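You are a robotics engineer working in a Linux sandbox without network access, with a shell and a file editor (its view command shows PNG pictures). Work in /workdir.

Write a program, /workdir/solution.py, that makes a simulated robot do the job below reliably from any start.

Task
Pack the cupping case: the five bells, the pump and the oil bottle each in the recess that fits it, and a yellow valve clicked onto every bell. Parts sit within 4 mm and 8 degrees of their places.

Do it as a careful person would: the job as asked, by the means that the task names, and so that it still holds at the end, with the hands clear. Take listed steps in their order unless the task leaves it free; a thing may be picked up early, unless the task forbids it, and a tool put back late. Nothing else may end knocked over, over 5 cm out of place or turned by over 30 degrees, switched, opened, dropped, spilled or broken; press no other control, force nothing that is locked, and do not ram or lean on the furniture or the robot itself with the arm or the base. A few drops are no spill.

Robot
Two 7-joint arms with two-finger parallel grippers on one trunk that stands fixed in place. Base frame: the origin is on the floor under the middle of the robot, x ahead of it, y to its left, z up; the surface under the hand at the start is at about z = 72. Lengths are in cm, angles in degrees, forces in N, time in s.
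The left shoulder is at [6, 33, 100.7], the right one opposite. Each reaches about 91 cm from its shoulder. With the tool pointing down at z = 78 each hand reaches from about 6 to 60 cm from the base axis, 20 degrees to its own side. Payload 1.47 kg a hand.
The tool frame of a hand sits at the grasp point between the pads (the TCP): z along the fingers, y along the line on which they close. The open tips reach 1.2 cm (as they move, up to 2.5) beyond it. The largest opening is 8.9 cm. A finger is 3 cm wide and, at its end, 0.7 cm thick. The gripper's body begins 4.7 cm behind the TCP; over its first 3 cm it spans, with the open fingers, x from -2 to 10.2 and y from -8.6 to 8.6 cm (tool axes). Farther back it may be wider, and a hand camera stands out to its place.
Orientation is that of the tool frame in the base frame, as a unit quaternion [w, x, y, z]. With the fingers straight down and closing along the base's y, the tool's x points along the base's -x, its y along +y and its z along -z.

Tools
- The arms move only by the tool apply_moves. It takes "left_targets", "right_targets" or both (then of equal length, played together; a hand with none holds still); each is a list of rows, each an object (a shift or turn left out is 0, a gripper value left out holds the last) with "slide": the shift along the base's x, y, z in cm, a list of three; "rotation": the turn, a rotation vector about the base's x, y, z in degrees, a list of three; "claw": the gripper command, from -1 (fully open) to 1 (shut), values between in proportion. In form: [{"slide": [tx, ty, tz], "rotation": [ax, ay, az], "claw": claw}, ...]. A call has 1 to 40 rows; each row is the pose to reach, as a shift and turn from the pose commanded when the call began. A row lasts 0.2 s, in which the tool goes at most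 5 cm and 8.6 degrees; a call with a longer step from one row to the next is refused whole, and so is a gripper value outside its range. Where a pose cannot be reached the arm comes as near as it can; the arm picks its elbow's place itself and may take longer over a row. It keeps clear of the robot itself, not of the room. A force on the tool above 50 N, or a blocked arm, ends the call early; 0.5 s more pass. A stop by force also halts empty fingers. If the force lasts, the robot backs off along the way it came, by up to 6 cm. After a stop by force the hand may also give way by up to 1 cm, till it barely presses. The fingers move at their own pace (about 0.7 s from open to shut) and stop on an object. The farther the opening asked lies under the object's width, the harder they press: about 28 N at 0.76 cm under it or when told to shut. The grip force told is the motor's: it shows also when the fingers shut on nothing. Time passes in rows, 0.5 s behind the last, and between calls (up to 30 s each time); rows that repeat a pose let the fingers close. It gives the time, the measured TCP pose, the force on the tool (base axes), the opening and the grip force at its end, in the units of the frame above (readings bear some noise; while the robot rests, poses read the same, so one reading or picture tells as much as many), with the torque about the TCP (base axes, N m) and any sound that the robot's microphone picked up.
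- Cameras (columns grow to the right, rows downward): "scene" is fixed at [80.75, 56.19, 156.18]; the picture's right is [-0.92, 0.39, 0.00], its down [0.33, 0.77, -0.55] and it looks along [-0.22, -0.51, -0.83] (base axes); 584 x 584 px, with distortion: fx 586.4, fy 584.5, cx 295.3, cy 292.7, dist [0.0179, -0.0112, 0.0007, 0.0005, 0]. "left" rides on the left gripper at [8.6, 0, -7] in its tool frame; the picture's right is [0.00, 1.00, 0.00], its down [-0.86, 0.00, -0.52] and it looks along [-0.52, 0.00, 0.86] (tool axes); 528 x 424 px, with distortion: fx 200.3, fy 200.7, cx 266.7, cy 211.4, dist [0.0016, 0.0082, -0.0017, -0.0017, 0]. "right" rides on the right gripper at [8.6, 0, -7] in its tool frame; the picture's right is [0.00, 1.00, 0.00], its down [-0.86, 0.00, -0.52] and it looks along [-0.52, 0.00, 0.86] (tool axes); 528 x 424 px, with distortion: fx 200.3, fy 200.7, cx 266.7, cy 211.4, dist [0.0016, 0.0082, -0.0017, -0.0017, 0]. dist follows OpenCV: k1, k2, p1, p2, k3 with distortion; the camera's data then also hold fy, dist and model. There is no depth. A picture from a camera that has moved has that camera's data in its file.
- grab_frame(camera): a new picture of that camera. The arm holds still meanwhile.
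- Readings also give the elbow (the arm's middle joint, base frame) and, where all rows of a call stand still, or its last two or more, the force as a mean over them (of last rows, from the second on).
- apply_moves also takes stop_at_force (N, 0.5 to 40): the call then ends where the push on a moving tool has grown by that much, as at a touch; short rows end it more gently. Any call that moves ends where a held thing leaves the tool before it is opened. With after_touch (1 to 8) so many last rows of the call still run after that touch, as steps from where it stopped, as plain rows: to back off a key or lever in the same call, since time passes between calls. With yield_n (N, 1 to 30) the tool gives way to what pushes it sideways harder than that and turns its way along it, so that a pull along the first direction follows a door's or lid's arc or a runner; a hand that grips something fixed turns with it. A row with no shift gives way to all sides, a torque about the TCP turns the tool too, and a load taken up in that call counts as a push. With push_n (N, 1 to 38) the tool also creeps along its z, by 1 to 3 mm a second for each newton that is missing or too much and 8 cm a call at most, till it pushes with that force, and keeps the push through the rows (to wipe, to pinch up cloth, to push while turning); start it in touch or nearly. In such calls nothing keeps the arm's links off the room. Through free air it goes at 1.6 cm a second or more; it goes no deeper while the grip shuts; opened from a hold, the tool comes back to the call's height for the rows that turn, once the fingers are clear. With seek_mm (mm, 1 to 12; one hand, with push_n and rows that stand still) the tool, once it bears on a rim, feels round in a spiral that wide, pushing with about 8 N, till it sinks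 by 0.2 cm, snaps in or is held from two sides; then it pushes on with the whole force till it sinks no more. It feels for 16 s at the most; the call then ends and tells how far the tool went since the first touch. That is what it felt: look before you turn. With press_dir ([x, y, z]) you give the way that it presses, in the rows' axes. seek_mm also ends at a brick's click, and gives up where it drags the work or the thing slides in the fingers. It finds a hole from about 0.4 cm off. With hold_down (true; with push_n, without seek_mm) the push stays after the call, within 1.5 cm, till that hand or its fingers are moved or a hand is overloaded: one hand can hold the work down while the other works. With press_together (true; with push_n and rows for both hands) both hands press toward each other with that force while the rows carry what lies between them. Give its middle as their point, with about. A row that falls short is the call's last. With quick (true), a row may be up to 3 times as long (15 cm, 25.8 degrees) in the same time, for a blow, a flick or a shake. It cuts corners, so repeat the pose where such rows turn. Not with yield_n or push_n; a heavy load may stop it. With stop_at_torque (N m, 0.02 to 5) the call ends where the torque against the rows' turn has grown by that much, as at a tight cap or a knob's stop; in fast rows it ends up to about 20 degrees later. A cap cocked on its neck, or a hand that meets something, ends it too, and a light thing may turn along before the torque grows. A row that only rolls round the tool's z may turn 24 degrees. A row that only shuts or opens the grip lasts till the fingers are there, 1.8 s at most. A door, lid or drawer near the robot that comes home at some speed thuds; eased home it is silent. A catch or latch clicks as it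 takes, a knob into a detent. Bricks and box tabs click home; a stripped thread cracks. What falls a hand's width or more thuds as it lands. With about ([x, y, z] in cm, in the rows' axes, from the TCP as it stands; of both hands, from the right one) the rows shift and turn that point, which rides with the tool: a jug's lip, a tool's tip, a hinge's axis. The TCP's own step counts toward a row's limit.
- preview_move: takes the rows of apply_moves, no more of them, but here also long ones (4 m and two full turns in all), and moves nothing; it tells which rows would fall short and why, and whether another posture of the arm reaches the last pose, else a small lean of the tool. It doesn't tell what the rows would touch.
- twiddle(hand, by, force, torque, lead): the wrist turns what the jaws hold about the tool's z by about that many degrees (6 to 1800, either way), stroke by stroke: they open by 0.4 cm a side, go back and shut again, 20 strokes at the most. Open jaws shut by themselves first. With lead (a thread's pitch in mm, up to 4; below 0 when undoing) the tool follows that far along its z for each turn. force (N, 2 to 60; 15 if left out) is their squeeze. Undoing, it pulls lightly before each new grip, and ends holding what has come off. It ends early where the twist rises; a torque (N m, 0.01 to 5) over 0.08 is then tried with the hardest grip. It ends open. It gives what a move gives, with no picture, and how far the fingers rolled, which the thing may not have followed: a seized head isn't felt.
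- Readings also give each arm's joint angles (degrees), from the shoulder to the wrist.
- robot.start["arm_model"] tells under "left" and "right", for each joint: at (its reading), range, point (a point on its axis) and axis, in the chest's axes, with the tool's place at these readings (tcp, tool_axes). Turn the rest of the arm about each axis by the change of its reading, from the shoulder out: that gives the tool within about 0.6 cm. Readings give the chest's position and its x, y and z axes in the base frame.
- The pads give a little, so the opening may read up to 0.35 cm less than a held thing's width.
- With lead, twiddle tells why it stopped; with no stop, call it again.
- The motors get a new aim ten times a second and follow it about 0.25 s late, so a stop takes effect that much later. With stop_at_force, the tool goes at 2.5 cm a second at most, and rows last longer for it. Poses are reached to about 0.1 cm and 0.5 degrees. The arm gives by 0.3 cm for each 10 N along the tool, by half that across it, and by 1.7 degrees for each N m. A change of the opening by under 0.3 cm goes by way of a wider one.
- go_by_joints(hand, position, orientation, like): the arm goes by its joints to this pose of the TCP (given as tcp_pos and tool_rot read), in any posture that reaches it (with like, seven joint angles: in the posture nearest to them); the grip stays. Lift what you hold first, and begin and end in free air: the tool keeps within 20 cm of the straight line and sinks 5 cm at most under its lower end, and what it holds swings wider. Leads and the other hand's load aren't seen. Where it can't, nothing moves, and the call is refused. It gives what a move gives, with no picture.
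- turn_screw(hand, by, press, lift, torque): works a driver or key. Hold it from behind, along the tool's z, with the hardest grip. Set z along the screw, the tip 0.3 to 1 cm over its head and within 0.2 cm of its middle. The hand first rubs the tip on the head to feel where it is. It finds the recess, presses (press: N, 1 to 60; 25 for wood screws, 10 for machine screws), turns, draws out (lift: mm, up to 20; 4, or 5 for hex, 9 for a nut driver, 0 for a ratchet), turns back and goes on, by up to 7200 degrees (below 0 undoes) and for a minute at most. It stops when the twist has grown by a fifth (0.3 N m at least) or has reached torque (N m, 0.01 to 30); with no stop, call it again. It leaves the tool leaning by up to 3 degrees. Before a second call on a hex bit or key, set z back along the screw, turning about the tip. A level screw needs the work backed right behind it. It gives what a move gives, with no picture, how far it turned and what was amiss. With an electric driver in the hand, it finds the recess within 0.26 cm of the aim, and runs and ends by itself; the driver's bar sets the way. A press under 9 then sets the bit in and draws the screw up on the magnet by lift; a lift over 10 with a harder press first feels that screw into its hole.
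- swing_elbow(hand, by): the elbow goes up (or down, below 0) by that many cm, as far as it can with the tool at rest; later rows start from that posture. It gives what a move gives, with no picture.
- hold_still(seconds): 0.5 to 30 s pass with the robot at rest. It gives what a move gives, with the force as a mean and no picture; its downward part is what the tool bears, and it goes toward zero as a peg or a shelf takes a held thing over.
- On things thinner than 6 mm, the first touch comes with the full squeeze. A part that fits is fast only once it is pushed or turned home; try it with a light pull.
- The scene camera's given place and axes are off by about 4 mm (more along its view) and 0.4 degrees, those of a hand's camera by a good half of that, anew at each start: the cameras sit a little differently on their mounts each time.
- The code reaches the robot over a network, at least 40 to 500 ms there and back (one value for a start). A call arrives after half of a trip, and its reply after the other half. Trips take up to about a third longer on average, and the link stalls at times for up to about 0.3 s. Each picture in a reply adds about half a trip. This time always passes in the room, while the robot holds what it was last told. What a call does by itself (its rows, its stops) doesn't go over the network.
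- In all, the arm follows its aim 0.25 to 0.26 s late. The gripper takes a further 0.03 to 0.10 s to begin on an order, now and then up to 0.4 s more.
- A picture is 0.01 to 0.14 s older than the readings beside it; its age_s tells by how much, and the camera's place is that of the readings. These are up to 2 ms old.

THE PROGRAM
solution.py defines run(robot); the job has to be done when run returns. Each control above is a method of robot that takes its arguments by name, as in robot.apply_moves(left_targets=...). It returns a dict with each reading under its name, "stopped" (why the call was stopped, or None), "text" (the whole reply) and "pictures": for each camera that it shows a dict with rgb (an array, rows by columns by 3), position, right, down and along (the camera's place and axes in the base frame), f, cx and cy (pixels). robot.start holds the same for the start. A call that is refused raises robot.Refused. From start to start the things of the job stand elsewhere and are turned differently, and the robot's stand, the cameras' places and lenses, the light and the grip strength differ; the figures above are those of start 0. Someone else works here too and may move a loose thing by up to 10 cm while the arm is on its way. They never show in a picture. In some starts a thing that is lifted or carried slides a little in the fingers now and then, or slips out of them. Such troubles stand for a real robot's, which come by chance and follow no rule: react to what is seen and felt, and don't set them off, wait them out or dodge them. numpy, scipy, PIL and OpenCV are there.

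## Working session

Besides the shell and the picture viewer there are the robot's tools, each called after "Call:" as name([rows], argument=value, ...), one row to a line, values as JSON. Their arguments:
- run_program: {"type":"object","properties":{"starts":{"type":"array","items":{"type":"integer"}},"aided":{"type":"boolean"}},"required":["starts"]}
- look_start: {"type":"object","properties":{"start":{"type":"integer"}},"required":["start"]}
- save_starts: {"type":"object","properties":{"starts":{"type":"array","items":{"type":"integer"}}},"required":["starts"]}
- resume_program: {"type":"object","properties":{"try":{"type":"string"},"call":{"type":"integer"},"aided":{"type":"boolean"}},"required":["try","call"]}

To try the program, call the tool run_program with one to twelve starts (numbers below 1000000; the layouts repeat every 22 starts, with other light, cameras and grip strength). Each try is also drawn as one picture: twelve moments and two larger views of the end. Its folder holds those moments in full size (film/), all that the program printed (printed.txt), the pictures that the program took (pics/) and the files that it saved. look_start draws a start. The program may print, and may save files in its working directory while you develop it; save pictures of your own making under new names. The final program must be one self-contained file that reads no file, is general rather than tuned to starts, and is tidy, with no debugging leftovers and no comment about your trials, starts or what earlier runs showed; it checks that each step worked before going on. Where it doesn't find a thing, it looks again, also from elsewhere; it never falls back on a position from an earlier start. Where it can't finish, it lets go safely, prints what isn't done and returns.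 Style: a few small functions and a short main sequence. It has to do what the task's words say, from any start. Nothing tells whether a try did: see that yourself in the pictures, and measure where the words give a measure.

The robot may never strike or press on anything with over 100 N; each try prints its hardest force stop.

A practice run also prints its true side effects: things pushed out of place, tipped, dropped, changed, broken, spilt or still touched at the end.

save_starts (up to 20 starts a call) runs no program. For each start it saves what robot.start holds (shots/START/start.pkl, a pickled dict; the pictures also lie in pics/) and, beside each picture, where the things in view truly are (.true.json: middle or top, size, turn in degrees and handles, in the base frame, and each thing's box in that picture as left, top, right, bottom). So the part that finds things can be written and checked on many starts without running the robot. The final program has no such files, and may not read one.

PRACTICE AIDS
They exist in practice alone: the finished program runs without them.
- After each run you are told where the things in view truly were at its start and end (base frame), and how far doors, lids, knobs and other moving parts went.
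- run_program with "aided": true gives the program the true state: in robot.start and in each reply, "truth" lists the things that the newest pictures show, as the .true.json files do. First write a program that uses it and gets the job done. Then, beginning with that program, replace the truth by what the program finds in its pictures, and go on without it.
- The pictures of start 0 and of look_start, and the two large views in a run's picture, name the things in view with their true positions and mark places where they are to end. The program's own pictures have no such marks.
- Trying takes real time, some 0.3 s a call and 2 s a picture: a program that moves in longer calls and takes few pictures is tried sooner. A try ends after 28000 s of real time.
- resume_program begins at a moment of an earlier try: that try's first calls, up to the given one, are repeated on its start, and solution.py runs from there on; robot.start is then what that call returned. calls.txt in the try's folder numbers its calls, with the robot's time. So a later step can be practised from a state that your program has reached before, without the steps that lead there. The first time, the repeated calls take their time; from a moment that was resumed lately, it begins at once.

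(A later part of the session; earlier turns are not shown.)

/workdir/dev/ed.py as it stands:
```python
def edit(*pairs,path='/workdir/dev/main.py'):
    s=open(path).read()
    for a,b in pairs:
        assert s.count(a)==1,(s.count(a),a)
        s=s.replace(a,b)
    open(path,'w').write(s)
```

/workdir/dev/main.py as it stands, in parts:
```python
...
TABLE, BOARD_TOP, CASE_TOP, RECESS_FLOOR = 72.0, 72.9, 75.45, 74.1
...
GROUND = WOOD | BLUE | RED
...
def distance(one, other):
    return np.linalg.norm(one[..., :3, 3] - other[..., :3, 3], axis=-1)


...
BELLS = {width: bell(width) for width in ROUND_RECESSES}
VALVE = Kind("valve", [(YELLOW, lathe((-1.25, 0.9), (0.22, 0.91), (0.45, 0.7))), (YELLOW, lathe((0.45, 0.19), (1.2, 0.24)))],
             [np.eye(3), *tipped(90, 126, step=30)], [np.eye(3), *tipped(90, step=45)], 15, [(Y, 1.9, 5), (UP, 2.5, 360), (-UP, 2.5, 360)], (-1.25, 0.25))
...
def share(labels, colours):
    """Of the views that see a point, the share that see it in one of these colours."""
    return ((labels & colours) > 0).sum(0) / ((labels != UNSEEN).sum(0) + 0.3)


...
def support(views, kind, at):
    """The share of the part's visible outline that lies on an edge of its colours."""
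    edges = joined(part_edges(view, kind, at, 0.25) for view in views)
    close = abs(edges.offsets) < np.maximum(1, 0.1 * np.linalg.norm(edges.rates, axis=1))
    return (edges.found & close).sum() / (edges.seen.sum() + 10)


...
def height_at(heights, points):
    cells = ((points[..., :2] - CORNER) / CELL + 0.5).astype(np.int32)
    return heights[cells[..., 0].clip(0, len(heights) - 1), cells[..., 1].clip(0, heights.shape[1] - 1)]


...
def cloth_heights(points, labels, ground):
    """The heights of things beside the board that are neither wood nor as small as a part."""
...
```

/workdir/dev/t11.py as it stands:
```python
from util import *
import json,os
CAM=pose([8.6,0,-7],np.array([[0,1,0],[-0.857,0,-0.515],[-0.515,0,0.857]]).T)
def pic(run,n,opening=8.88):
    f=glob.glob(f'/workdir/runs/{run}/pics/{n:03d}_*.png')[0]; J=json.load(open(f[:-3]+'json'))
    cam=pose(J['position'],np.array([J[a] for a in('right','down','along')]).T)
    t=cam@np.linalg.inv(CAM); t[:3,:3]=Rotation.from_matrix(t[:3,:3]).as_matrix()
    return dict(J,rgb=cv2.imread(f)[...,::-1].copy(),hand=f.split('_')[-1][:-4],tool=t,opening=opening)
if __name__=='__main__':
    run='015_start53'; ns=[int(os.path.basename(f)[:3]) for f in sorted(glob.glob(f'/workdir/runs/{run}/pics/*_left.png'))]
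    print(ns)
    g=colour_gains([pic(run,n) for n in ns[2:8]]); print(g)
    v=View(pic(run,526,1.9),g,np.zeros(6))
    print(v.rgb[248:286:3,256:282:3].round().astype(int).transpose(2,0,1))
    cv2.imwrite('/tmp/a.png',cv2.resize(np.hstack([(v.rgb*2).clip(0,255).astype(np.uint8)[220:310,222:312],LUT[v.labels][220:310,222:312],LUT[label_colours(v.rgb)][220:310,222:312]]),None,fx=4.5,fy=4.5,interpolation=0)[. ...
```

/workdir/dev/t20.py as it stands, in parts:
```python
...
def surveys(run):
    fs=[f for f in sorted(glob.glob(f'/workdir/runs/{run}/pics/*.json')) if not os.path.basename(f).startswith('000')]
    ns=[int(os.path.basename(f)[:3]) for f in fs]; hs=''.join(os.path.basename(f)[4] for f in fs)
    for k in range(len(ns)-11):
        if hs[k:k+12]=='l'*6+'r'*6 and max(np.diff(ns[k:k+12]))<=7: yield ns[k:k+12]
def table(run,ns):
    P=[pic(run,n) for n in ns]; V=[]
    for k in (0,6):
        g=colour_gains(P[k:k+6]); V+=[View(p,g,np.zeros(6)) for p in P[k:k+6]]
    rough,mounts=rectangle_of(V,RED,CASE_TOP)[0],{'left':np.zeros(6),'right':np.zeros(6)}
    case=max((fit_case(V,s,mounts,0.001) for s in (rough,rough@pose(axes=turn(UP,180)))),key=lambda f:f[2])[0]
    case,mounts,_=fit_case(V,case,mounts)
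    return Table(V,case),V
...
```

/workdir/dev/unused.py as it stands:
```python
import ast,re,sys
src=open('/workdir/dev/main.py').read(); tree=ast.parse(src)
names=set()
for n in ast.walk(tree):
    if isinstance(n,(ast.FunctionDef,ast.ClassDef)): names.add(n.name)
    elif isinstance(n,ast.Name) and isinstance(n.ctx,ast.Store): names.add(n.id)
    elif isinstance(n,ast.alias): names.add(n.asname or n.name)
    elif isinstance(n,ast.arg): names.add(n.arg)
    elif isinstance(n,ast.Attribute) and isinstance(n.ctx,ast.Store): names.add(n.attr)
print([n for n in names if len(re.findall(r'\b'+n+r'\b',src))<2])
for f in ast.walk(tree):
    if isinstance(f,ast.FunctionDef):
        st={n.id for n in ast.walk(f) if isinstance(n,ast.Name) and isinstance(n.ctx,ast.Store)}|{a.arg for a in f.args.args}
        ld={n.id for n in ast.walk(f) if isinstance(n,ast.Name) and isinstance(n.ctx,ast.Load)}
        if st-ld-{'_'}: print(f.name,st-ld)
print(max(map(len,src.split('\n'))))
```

View /workdir/v/a.png

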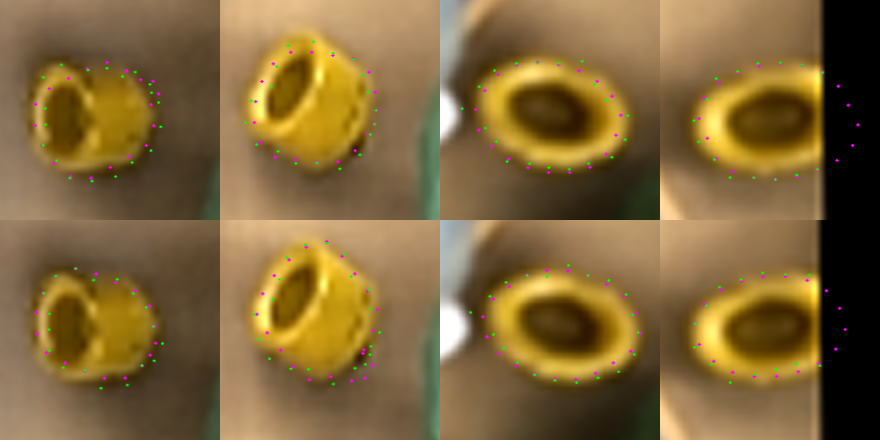

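```bash
cd /workdir/dev; cat > t23.py <<'E'
from t20 import *
d0=M.distinct; last=[]
def d(c): last[:]=c; return d0(c)
M.distinct=d
for dd in sorted(glob.glob('/workdir/runs/%s_*'%sys.argv[2]))[int(sys.argv[1])::2]:
    run=os.path.basename(dd)
    for ns in surveys(run):
        T,V=table(run,ns)
        rest=[p for p in last if p.kind is VALVE and all(distance(p.at,o.at)>0.75*min(p.kind.width,o.kind.width)+0.3*abs(p.kind.width-o.kind.width) for o in T.parts)]
        b=max(rest,key=lambda p:p.score) if rest else None
        print(run,ns[0],len(T.parts),'valves',np.array(sorted(p.score for p in T.parts if p.kind is VALVE))[:2],'next',b and ('%.2f sup %.2f'%(b.score,support(b.views,VALVE,b.at)),b.at[:3,3]-T.case[:3,3]*[1,1,0]),flush=True)
E
(OMP_NUM_THREADS=1 python t23.py 0 '02[01]' > /tmp/a0.txt 2>&1 &) ; OMP_NUM_THREADS=1 timeout 560 python t23.py 1 '02[01]' > /tmp/a1.txt 2>&1; sleep 20; sort /tmp/a0.txt /tmp/a1.txt | sed 's/array//; s/02._start//'
```

```text
220 12 12 valves [0.58 0.71] next ('0.00 sup 0.00', ([-23.74,  25.77,  78.99]))
220 385 12 valves [0.88 0.89] next ('-0.02 sup 0.00', ([-2.99,  9.85, 75.35]))
222 12 12 valves [0.67 0.69] next ('0.00 sup 0.00', ([ 5.98, 27.39, 79.47]))
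222 448 12 valves [0.85 0.88] next ('0.03 sup 0.10', ([ 3.79, -1.26, 75.  ]))
223 12 12 valves [0.63 0.67] next ('0.00 sup 0.00', ([ -0.22, -20.21,  79.48]))
223 174 12 valves [0.64 0.69] next ('0.00 sup 0.00', ([ 4.16,  8.95, 80.67]))
223 505 12 valves [0.86 0.88] next ('-0.04 sup 0.11', ([ 3. , 10.3, 75. ]))
224 12 12 valves [0.5  0.64] next ('0.08 sup 0.08', ([-8.99, 27.8 , 79.56]))
224 442 12 valves [0.82 0.85] next ('0.01 sup 0.12', ([ 5.51,  9.66, 75.  ]))
225 12 12 valves [0.69 0.72] next ('0.00 sup 0.00', ([ 7.06, 31.47, 78.99]))
225 230 12 valves [0.73 0.76] next ('0.00 sup 0.00', ([ 4.83, -0.59, 80.67]))
225 444 12 valves [0.87 0.88] next ('0.02 sup 0.09', ([ 3.91,  0.14, 75.  ]))
226 12 12 valves [0.63 0.71] next ('0.00 sup 0.00', ([-15.4 ,  26.74,  79.47]))
226 429 12 valves [0.65 0.82] next ('0.12 sup 0.62', ([-3.33, 10.4 , 79.31]))
226 528 12 valves [0.81 0.83] next ('0.05 sup 0.54', ([-3.2 , 10.39, 79.21]))
226 98 11 valves [0.71 0.73] next ('0.16 sup 0.43', ([ -8.12, -29.51,  79.93]))
227 12 12 valves [0.39 0.67] next ('0.06 sup 0.47', ([-20.99,  17.16,  72.9 ]))
227 374 12 valves [0.8  0.85] next ('0.02 sup 0.11', ([ 3.68, -1.73, 75.  ]))
228 12 12 valves [0.75 0.76] next ('0.00 sup 0.00', ([-10.3 ,  27.49,  74.15]))
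228 372 12 valves [0.8 0.9] next ('0.03 sup 0.10', ([ 4.07,  0.68, 75.  ]))
229 12 12 valves [0.57 0.59] next ('0.00 sup 0.00', ([  3.01, -21.51,  79.47]))
229 441 12 valves [0.84 0.88] next ('0.02 sup 0.09', ([ 4.18,  0.37, 75.  ]))
230 12 12 valves [0.76 0.77] next ('0.00 sup 0.00', ([-14.84,  27.09,  74.15]))
230 464 12 valves [0.77 0.84] next ('0.04 sup 0.11', ([ 4.54,  0.75, 75.  ]))
230 53 12 valves [0.6 0.7] next ('0.00 sup 0.00', ([-17.82, -10.71,  79.47]))
231 12 12 valves [0.7  0.72] next ('0.00 sup 0.00', ([ 0.32, 23.43, 79.48]))
231 463 12 valves [0.82 0.82] next ('0.14 sup 0.19', ([ 3.99, -0.35, 75.  ]))
231 85 12 valves [0.67 0.76] next ('0.00 sup 0.00', ([ -1.24, -20.69,  79.48]))
221 12 12 valves [0.46 0.68] next ('0.00 sup 0.00', ([ -3.31, -26.51,  79.57]))
221 206 12 valves [0.52 0.64] next ('0.00 sup 0.00', ([ 4.79, -0.52, 80.7 ]))
221 417 12 valves [0.83 0.86] next ('0.04 sup 0.11', ([ 3.9 , -0.21, 75.  ]))
232 12 12 valves [0.69 0.71] next ('0.12 sup 0.53', ([13.2 , 18.35, 72.9 ]))
232 433 12 valves [0.88 0.88] next ('0.00 sup 0.00', ([-2.96,  9.88, 75.35]))
233 12 12 valves [0.73 0.74] next ('0.00 sup 0.00', ([-1.99, 28.46, 79.47]))
233 229 12 valves [0.68 0.73] next ('0.00 sup 0.00', ([ 4.14,  8.97, 80.7 ]))
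233 436 12 valves [0.82 0.84] next ('0.04 sup 0.08', ([ 3.64, -0.1 , 75.  ]))
234 12 12 valves [0.73 0.76] next ('0.00 sup 0.00', ([-13.72,  20.18,  79.48]))
234 410 12 valves [0.77 0.83] next ('-0.00 sup 0.11', ([  4.3 , -10.62,  75.  ]))
235 12 12 valves [0.56 0.57] next ('0.03 sup 0.03', ([-7.57, 22.83, 79.52]))
235 423 12 valves [0.83 0.88] next ('-0.05 sup 0.01', ([ 4.85, -9.57, 75.  ]))
236 12 12 valves [0.49 0.55] next ('0.04 sup 0.04', ([  0.96, -26.93,  79.57]))
236 239 12 valves [0.53 0.71] next ('0.00 sup 0.00', ([ 4.08,  8.93, 80.67]))
236 435 12 valves [0.88 0.91] next ('-0.06 sup 0.01', ([ 5.19, -9.14, 75.  ]))
237 12 12 valves [0.59 0.61] next ('0.02 sup 0.02', ([-16.67,   2.39,  79.36]))
237 298 12 valves [0.66 0.71] next ('0.00 sup 0.00', ([ 4.2 ,  8.92, 80.67]))
237 458 12 valves [0.83 0.83] next ('0.06 sup 0.12', ([  4.08, -10.33,  75.  ]))
238 12 11 valves [0.45 0.61] next ('0.33 sup 0.57', ([ -0.68, -31.6 ,  72.9 ]))
238 438 12 valves [0.84 0.87] next ('-0.02 sup 0.04', ([-2.7 , 10.15, 75.35]))
238 477 12 valves [0.85 0.89] next ('-0.03 sup 0.09', ([ 4.13, -2.2 , 75.  ]))
239 12 12 valves [0.56 0.59] next ('0.00 sup 0.00', ([-18.  ,  24.45,  79.47]))
239 308 12 valves [0.43 0.61] next ('0.00 sup 0.00', ([ 4.83, -0.53, 80.69]))
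239 456 12 valves [0.82 0.88] next ('0.00 sup 0.07', ([ 3.55, -0.62, 75.  ]))
240 12 12 valves [0.68 0.74] next ('0.00 sup 0.00', ([-14.41, -28.75,  79.47]))
240 178 12 valves [0.71 0.74] next ('0.29 sup 0.60', ([-21.46,   2.51,  72.9 ]))
240 437 12 valves [0.87 0.87] next ('0.02 sup 0.11', ([ 3.54,  0.61, 75.  ]))
241 12 12 valves [0.57 0.72] next ('0.00 sup 0.00', ([10.19, 20.42, 79.47]))
241 444 12 valves [0.84 0.87] next ('-0.03 sup 0.04', ([ 5.52, -9.87, 75.  ]))
```

```bash
cd /workdir/dev; python - <<'E'
from ed import edit
edit(('''        self.cloth = cloth_heights(points, labels, self.ground)
        solid = (share(labels, GROUND) < 0.3) & (height_at(self.cloth, points) == 0) & (points[..., 2] > height_at(self.floor, points))
''','''        self.cloth, low = cloth_heights(points, labels, self.ground), points[0, 0, :, 2] < TABLE + VALVE.width
        hems = cloth_heights(points[:, :, low], labels[..., low], self.ground)
        bare = np.where(low, height_at(hems, points), height_at(self.cloth, points)) == 0
        solid = (share(labels, GROUND) < 0.3) & bare & (points[..., 2] > height_at(self.floor, points))
'''),
('''        if part.score > 0.33 and apart and sum(other.kind is part.kind for other in parts) < (len(BELLS) if part.kind is VALVE else 1):
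''','''        least, count = (0.27, len(BELLS)) if part.kind is VALVE else (0.33, 1)
        if part.score > least and apart and sum(other.kind is part.kind for other in parts) < count:
'''))
E
sed -i 's/^d0=M.distinct/p0=M.peaks; SEEDS=[]\ndef pk(points,score,*a):\n    r=list(p0(points,score,*a))\n    if a[1]==1.8: SEEDS[:]=r\n    return r\nM.peaks=pk\nd0=M.distinct/; s/,flush=True)/,"far seeds",sum(min(np.linalg.norm(s-p.at[:3,3]) for p in T.parts)>5 for s in SEEDS),flush=True)/' t23.py
(OMP_NUM_THREADS=1 python t23.py 0 '02[01]' > /tmp/b0.txt 2>&1 &) ; OMP_NUM_THREADS=1 timeout 560 python t23.py 1 '02[01]' > /tmp/b1.txt 2>&1; sleep 25; cat /tmp/b0.txt /tmp/b1.txt | wc -l; sort /tmp/b0.txt /tmp/b1.txt | sed 's/array//; s/02._start//' | awk '$3!=12 || $NF>0 || /^226|^238/'
```

```text
57
220 12 12 valves [0.58 0.71] next ('0.00 sup 0.00', ([-23.74,  25.77,  78.99])) far seeds 3
220 385 12 valves [0.88 0.89] next ('-0.02 sup 0.00', ([-2.99,  9.85, 75.35])) far seeds 3
222 12 12 valves [0.67 0.69] next ('0.00 sup 0.00', ([ 5.98, 27.39, 79.47])) far seeds 2
222 448 12 valves [0.85 0.88] next ('0.03 sup 0.10', ([ 3.79, -1.26, 75.  ])) far seeds 3
223 12 12 valves [0.63 0.67] next ('0.00 sup 0.00', ([ -0.22, -20.21,  79.48])) far seeds 3
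223 174 12 valves [0.64 0.69] next ('0.00 sup 0.00', ([ 4.16,  8.95, 80.67])) far seeds 3
223 505 12 valves [0.86 0.88] next ('-0.04 sup 0.11', ([ 3. , 10.3, 75. ])) far seeds 3
224 12 12 valves [0.5  0.64] next ('0.08 sup 0.08', ([-8.99, 27.8 , 79.56])) far seeds 4
224 442 12 valves [0.82 0.85] next ('0.01 sup 0.12', ([ 5.51,  9.66, 75.  ])) far seeds 2
225 12 12 valves [0.69 0.72] next ('0.00 sup 0.00', ([ 7.06, 31.47, 78.99])) far seeds 4
225 230 12 valves [0.73 0.76] next ('0.00 sup 0.00', ([ 4.83, -0.59, 80.67])) far seeds 2
225 444 12 valves [0.87 0.88] next ('0.02 sup 0.09', ([ 3.91,  0.14, 75.  ])) far seeds 5
226 12 12 valves [0.63 0.71] next ('0.00 sup 0.00', ([-15.4 ,  26.74,  79.47])) far seeds 4
226 429 12 valves [0.65 0.82] next ('0.12 sup 0.62', ([-3.33, 10.4 , 79.31])) far seeds 2
226 528 12 valves [0.81 0.83] next ('0.05 sup 0.54', ([-3.2 , 10.39, 79.21])) far seeds 3
226 98 12 valves [0.57 0.71] next ('0.16 sup 0.43', ([ -8.12, -29.51,  79.93])) far seeds 4
227 12 12 valves [0.39 0.67] next ('0.05 sup 0.45', ([-20.99,  17.14,  72.9 ])) far seeds 5
227 374 12 valves [0.8  0.85] next ('0.02 sup 0.11', ([ 3.68, -1.73, 75.  ])) far seeds 2
228 12 12 valves [0.75 0.76] next ('0.00 sup 0.00', ([-10.3 ,  27.49,  74.15])) far seeds 1
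228 372 12 valves [0.8 0.9] next ('0.03 sup 0.10', ([ 4.07,  0.68, 75.  ])) far seeds 1
229 12 12 valves [0.57 0.59] next ('0.00 sup 0.00', ([  3.01, -21.51,  79.47])) far seeds 5
229 441 12 valves [0.84 0.88] next ('0.02 sup 0.09', ([ 4.18,  0.37, 75.  ])) far seeds 1
230 12 12 valves [0.76 0.77] next ('0.00 sup 0.00', ([-17.82, -10.71,  79.47])) far seeds 3
230 464 12 valves [0.77 0.84] next ('0.04 sup 0.11', ([ 4.54,  0.75, 75.  ])) far seeds 3
230 53 12 valves [0.6 0.7] next ('0.00 sup 0.00', ([-17.82, -10.71,  79.47])) far seeds 4
231 12 12 valves [0.7  0.72] next ('0.00 sup 0.00', ([ 0.32, 23.43, 79.48])) far seeds 2
231 463 12 valves [0.82 0.82] next ('0.14 sup 0.19', ([ 3.99, -0.35, 75.  ])) far seeds 2
231 85 12 valves [0.67 0.76] next ('0.00 sup 0.00', ([ -1.24, -20.69,  79.48])) far seeds 2
221 12 12 valves [0.46 0.68] next ('0.00 sup 0.00', ([ -3.31, -26.51,  79.57])) far seeds 4
221 206 12 valves [0.52 0.64] next ('0.00 sup 0.00', ([ 4.79, -0.52, 80.7 ])) far seeds 6
221 417 12 valves [0.83 0.86] next ('0.04 sup 0.11', ([ 3.9 , -0.21, 75.  ])) far seeds 5
232 12 12 valves [0.69 0.71] next ('0.00 sup 0.00', ([-10.98, -21.64,  79.48])) far seeds 6
232 433 12 valves [0.88 0.88] next ('0.00 sup 0.00', ([-2.96,  9.88, 75.35])) far seeds 1
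233 12 12 valves [0.73 0.74] next ('0.00 sup 0.00', ([-1.99, 28.46, 79.47])) far seeds 3
233 229 12 valves [0.68 0.73] next ('0.00 sup 0.00', ([ 4.14,  8.97, 80.7 ])) far seeds 3
233 436 12 valves [0.82 0.84] next ('0.04 sup 0.08', ([ 3.64, -0.1 , 75.  ])) far seeds 1
234 12 12 valves [0.73 0.76] next ('0.00 sup 0.00', ([-13.72,  20.18,  79.48])) far seeds 5
234 410 12 valves [0.77 0.83] next ('-0.00 sup 0.11', ([  4.3 , -10.62,  75.  ])) far seeds 3
235 12 12 valves [0.56 0.57] next ('0.03 sup 0.03', ([-7.57, 22.83, 79.52])) far seeds 5
235 423 12 valves [0.83 0.88] next ('-0.02 sup 0.38', ([-18.5 ,  48.03,  72.9 ])) far seeds 2
236 12 12 valves [0.49 0.54] next ('0.04 sup 0.04', ([  0.96, -26.93,  79.57])) far seeds 5
236 239 12 valves [0.5  0.64] next ('0.00 sup 0.00', ([ 4.08,  8.93, 80.67])) far seeds 6
236 435 12 valves [0.88 0.91] next ('-0.06 sup 0.01', ([ 5.19, -9.14, 75.  ])) far seeds 4
237 12 12 valves [0.59 0.6 ] next ('0.02 sup 0.02', ([-16.67,   2.39,  79.36])) far seeds 5
237 298 12 valves [0.66 0.71] next ('0.00 sup 0.00', ([ 4.2 ,  8.92, 80.67])) far seeds 3
237 458 12 valves [0.83 0.83] next ('0.06 sup 0.12', ([  4.08, -10.33,  75.  ])) far seeds 3
238 12 12 valves [0.33 0.45] next ('0.00 sup 0.00', ([-12.06,  27.65,  74.15])) far seeds 2
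238 438 12 valves [0.84 0.87] next ('-0.02 sup 0.04', ([-2.7 , 10.15, 75.35])) far seeds 2
238 477 12 valves [0.85 0.89] next ('-0.03 sup 0.09', ([ 4.13, -2.2 , 75.  ])) far seeds 1
239 12 12 valves [0.56 0.59] next ('0.00 sup 0.00', ([-18.  ,  24.45,  79.47])) far seeds 4
239 308 12 valves [0.43 0.61] next ('0.00 sup 0.00', ([ 4.83, -0.53, 80.69])) far seeds 4
239 456 12 valves [0.82 0.88] next ('0.00 sup 0.07', ([ 3.55, -0.62, 75.  ])) far seeds 1
240 12 12 valves [0.68 0.74] next ('0.00 sup 0.00', ([-14.41, -28.75,  79.47])) far seeds 3
240 178 12 valves [0.71 0.74] next ('0.29 sup 0.60', ([-21.46,   2.51,  72.9 ])) far seeds 3
240 437 12 valves [0.87 0.87] next ('0.02 sup 0.11', ([ 3.54,  0.61, 75.  ])) far seeds 2
241 12 12 valves [0.57 0.72] next ('0.00 sup 0.00', ([10.19, 20.42, 79.47])) far seeds 6
241 444 12 valves [0.84 0.87] next ('-0.03 sup 0.04', ([ 5.52, -9.87, 75.  ])) far seeds 3
```

```bash
cd /workdir; diff dev/main_v20.py dev/main.py; python dev/unused.py; cmp solution.py dev/main_v20.py && echo "solution is v20"; ls runs | tail -2; pgrep -af "t2[0-9].py"
```

```text
449,453c449,456
< def rectangle_of(views, colour, height):
<     """The pose and half sizes of the rectangle around the largest patch of a colour; its long side is along y."""
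<     mask = share(labels_at(views, PLAN + height * UP), colour) > 0.5
<     patches, count = ndimage.label(cv2.morphologyEx(mask.astype(np.uint8), cv2.MORPH_OPEN, disc(0.25)))
<     if not count:
---
> def rectangle_of(views, colour, height, bridge=False):
>     """The pose and half sizes of the rectangle around the largest patch of a colour, with its long side along y.
> 
>     Patches that touch the bridge (a mask of the plan) count as one.
>     """
>     mask = ndimage.binary_opening(share(labels_at(views, PLAN + height * UP), colour) > 0.5, disc(0.25))
>     patches = ndimage.label(mask | bridge)[0] * mask
>     if not mask.any():
462c465,466
<     board, half = rectangle_of(views, BLUE, BOARD_TOP)
---
>     around_case = (abs(carry(np.linalg.inv(case), PLAN)[..., :2]) < np.add(CASE_FACE[2:], 3)).all(2)
>     board, half = rectangle_of(views, BLUE, BOARD_TOP, around_case)
545c549,550
<         if part.score > 0.33 and apart and sum(other.kind is part.kind for other in parts) < (len(BELLS) if part.kind is VALVE else 1):
---
>         least, count = (0.27, len(BELLS)) if part.kind is VALVE else (0.33, 1)
>         if part.score > least and apart and sum(other.kind is part.kind for other in parts) < count:
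560,561c565,568
<         self.cloth = cloth_heights(points, labels, self.ground)
<         solid = (share(labels, GROUND) < 0.3) & (height_at(self.cloth, points) == 0) & (points[..., 2] > height_at(self.floor, points))
---
>         self.cloth, low = cloth_heights(points, labels, self.ground), points[0, 0, :, 2] < TABLE + VALVE.width
>         hems = cloth_heights(points[:, :, low], labels[..., low], self.ground)
>         bare = np.where(low, height_at(hems, points), height_at(self.cloth, points)) == 0
>         solid = (share(labels, GROUND) < 0.3) & bare & (points[..., 2] > height_at(self.floor, points))
1068c1075
<     """Does one job, if a part for it is in sight and there is a way."""
---
>     """Does one job, if there is a way to it."""
1071a1079,1080
>     if not table.loose(job.kind):
>         raise Trouble(f"no loose {job.kind.name} is in sight")
['run']
231
solution is v20
021_start240
021_start241
```

```bash
cd /workdir; cp dev/main.py solution.py; python -c "import solution; print('ok')"
```

```text
ok
```

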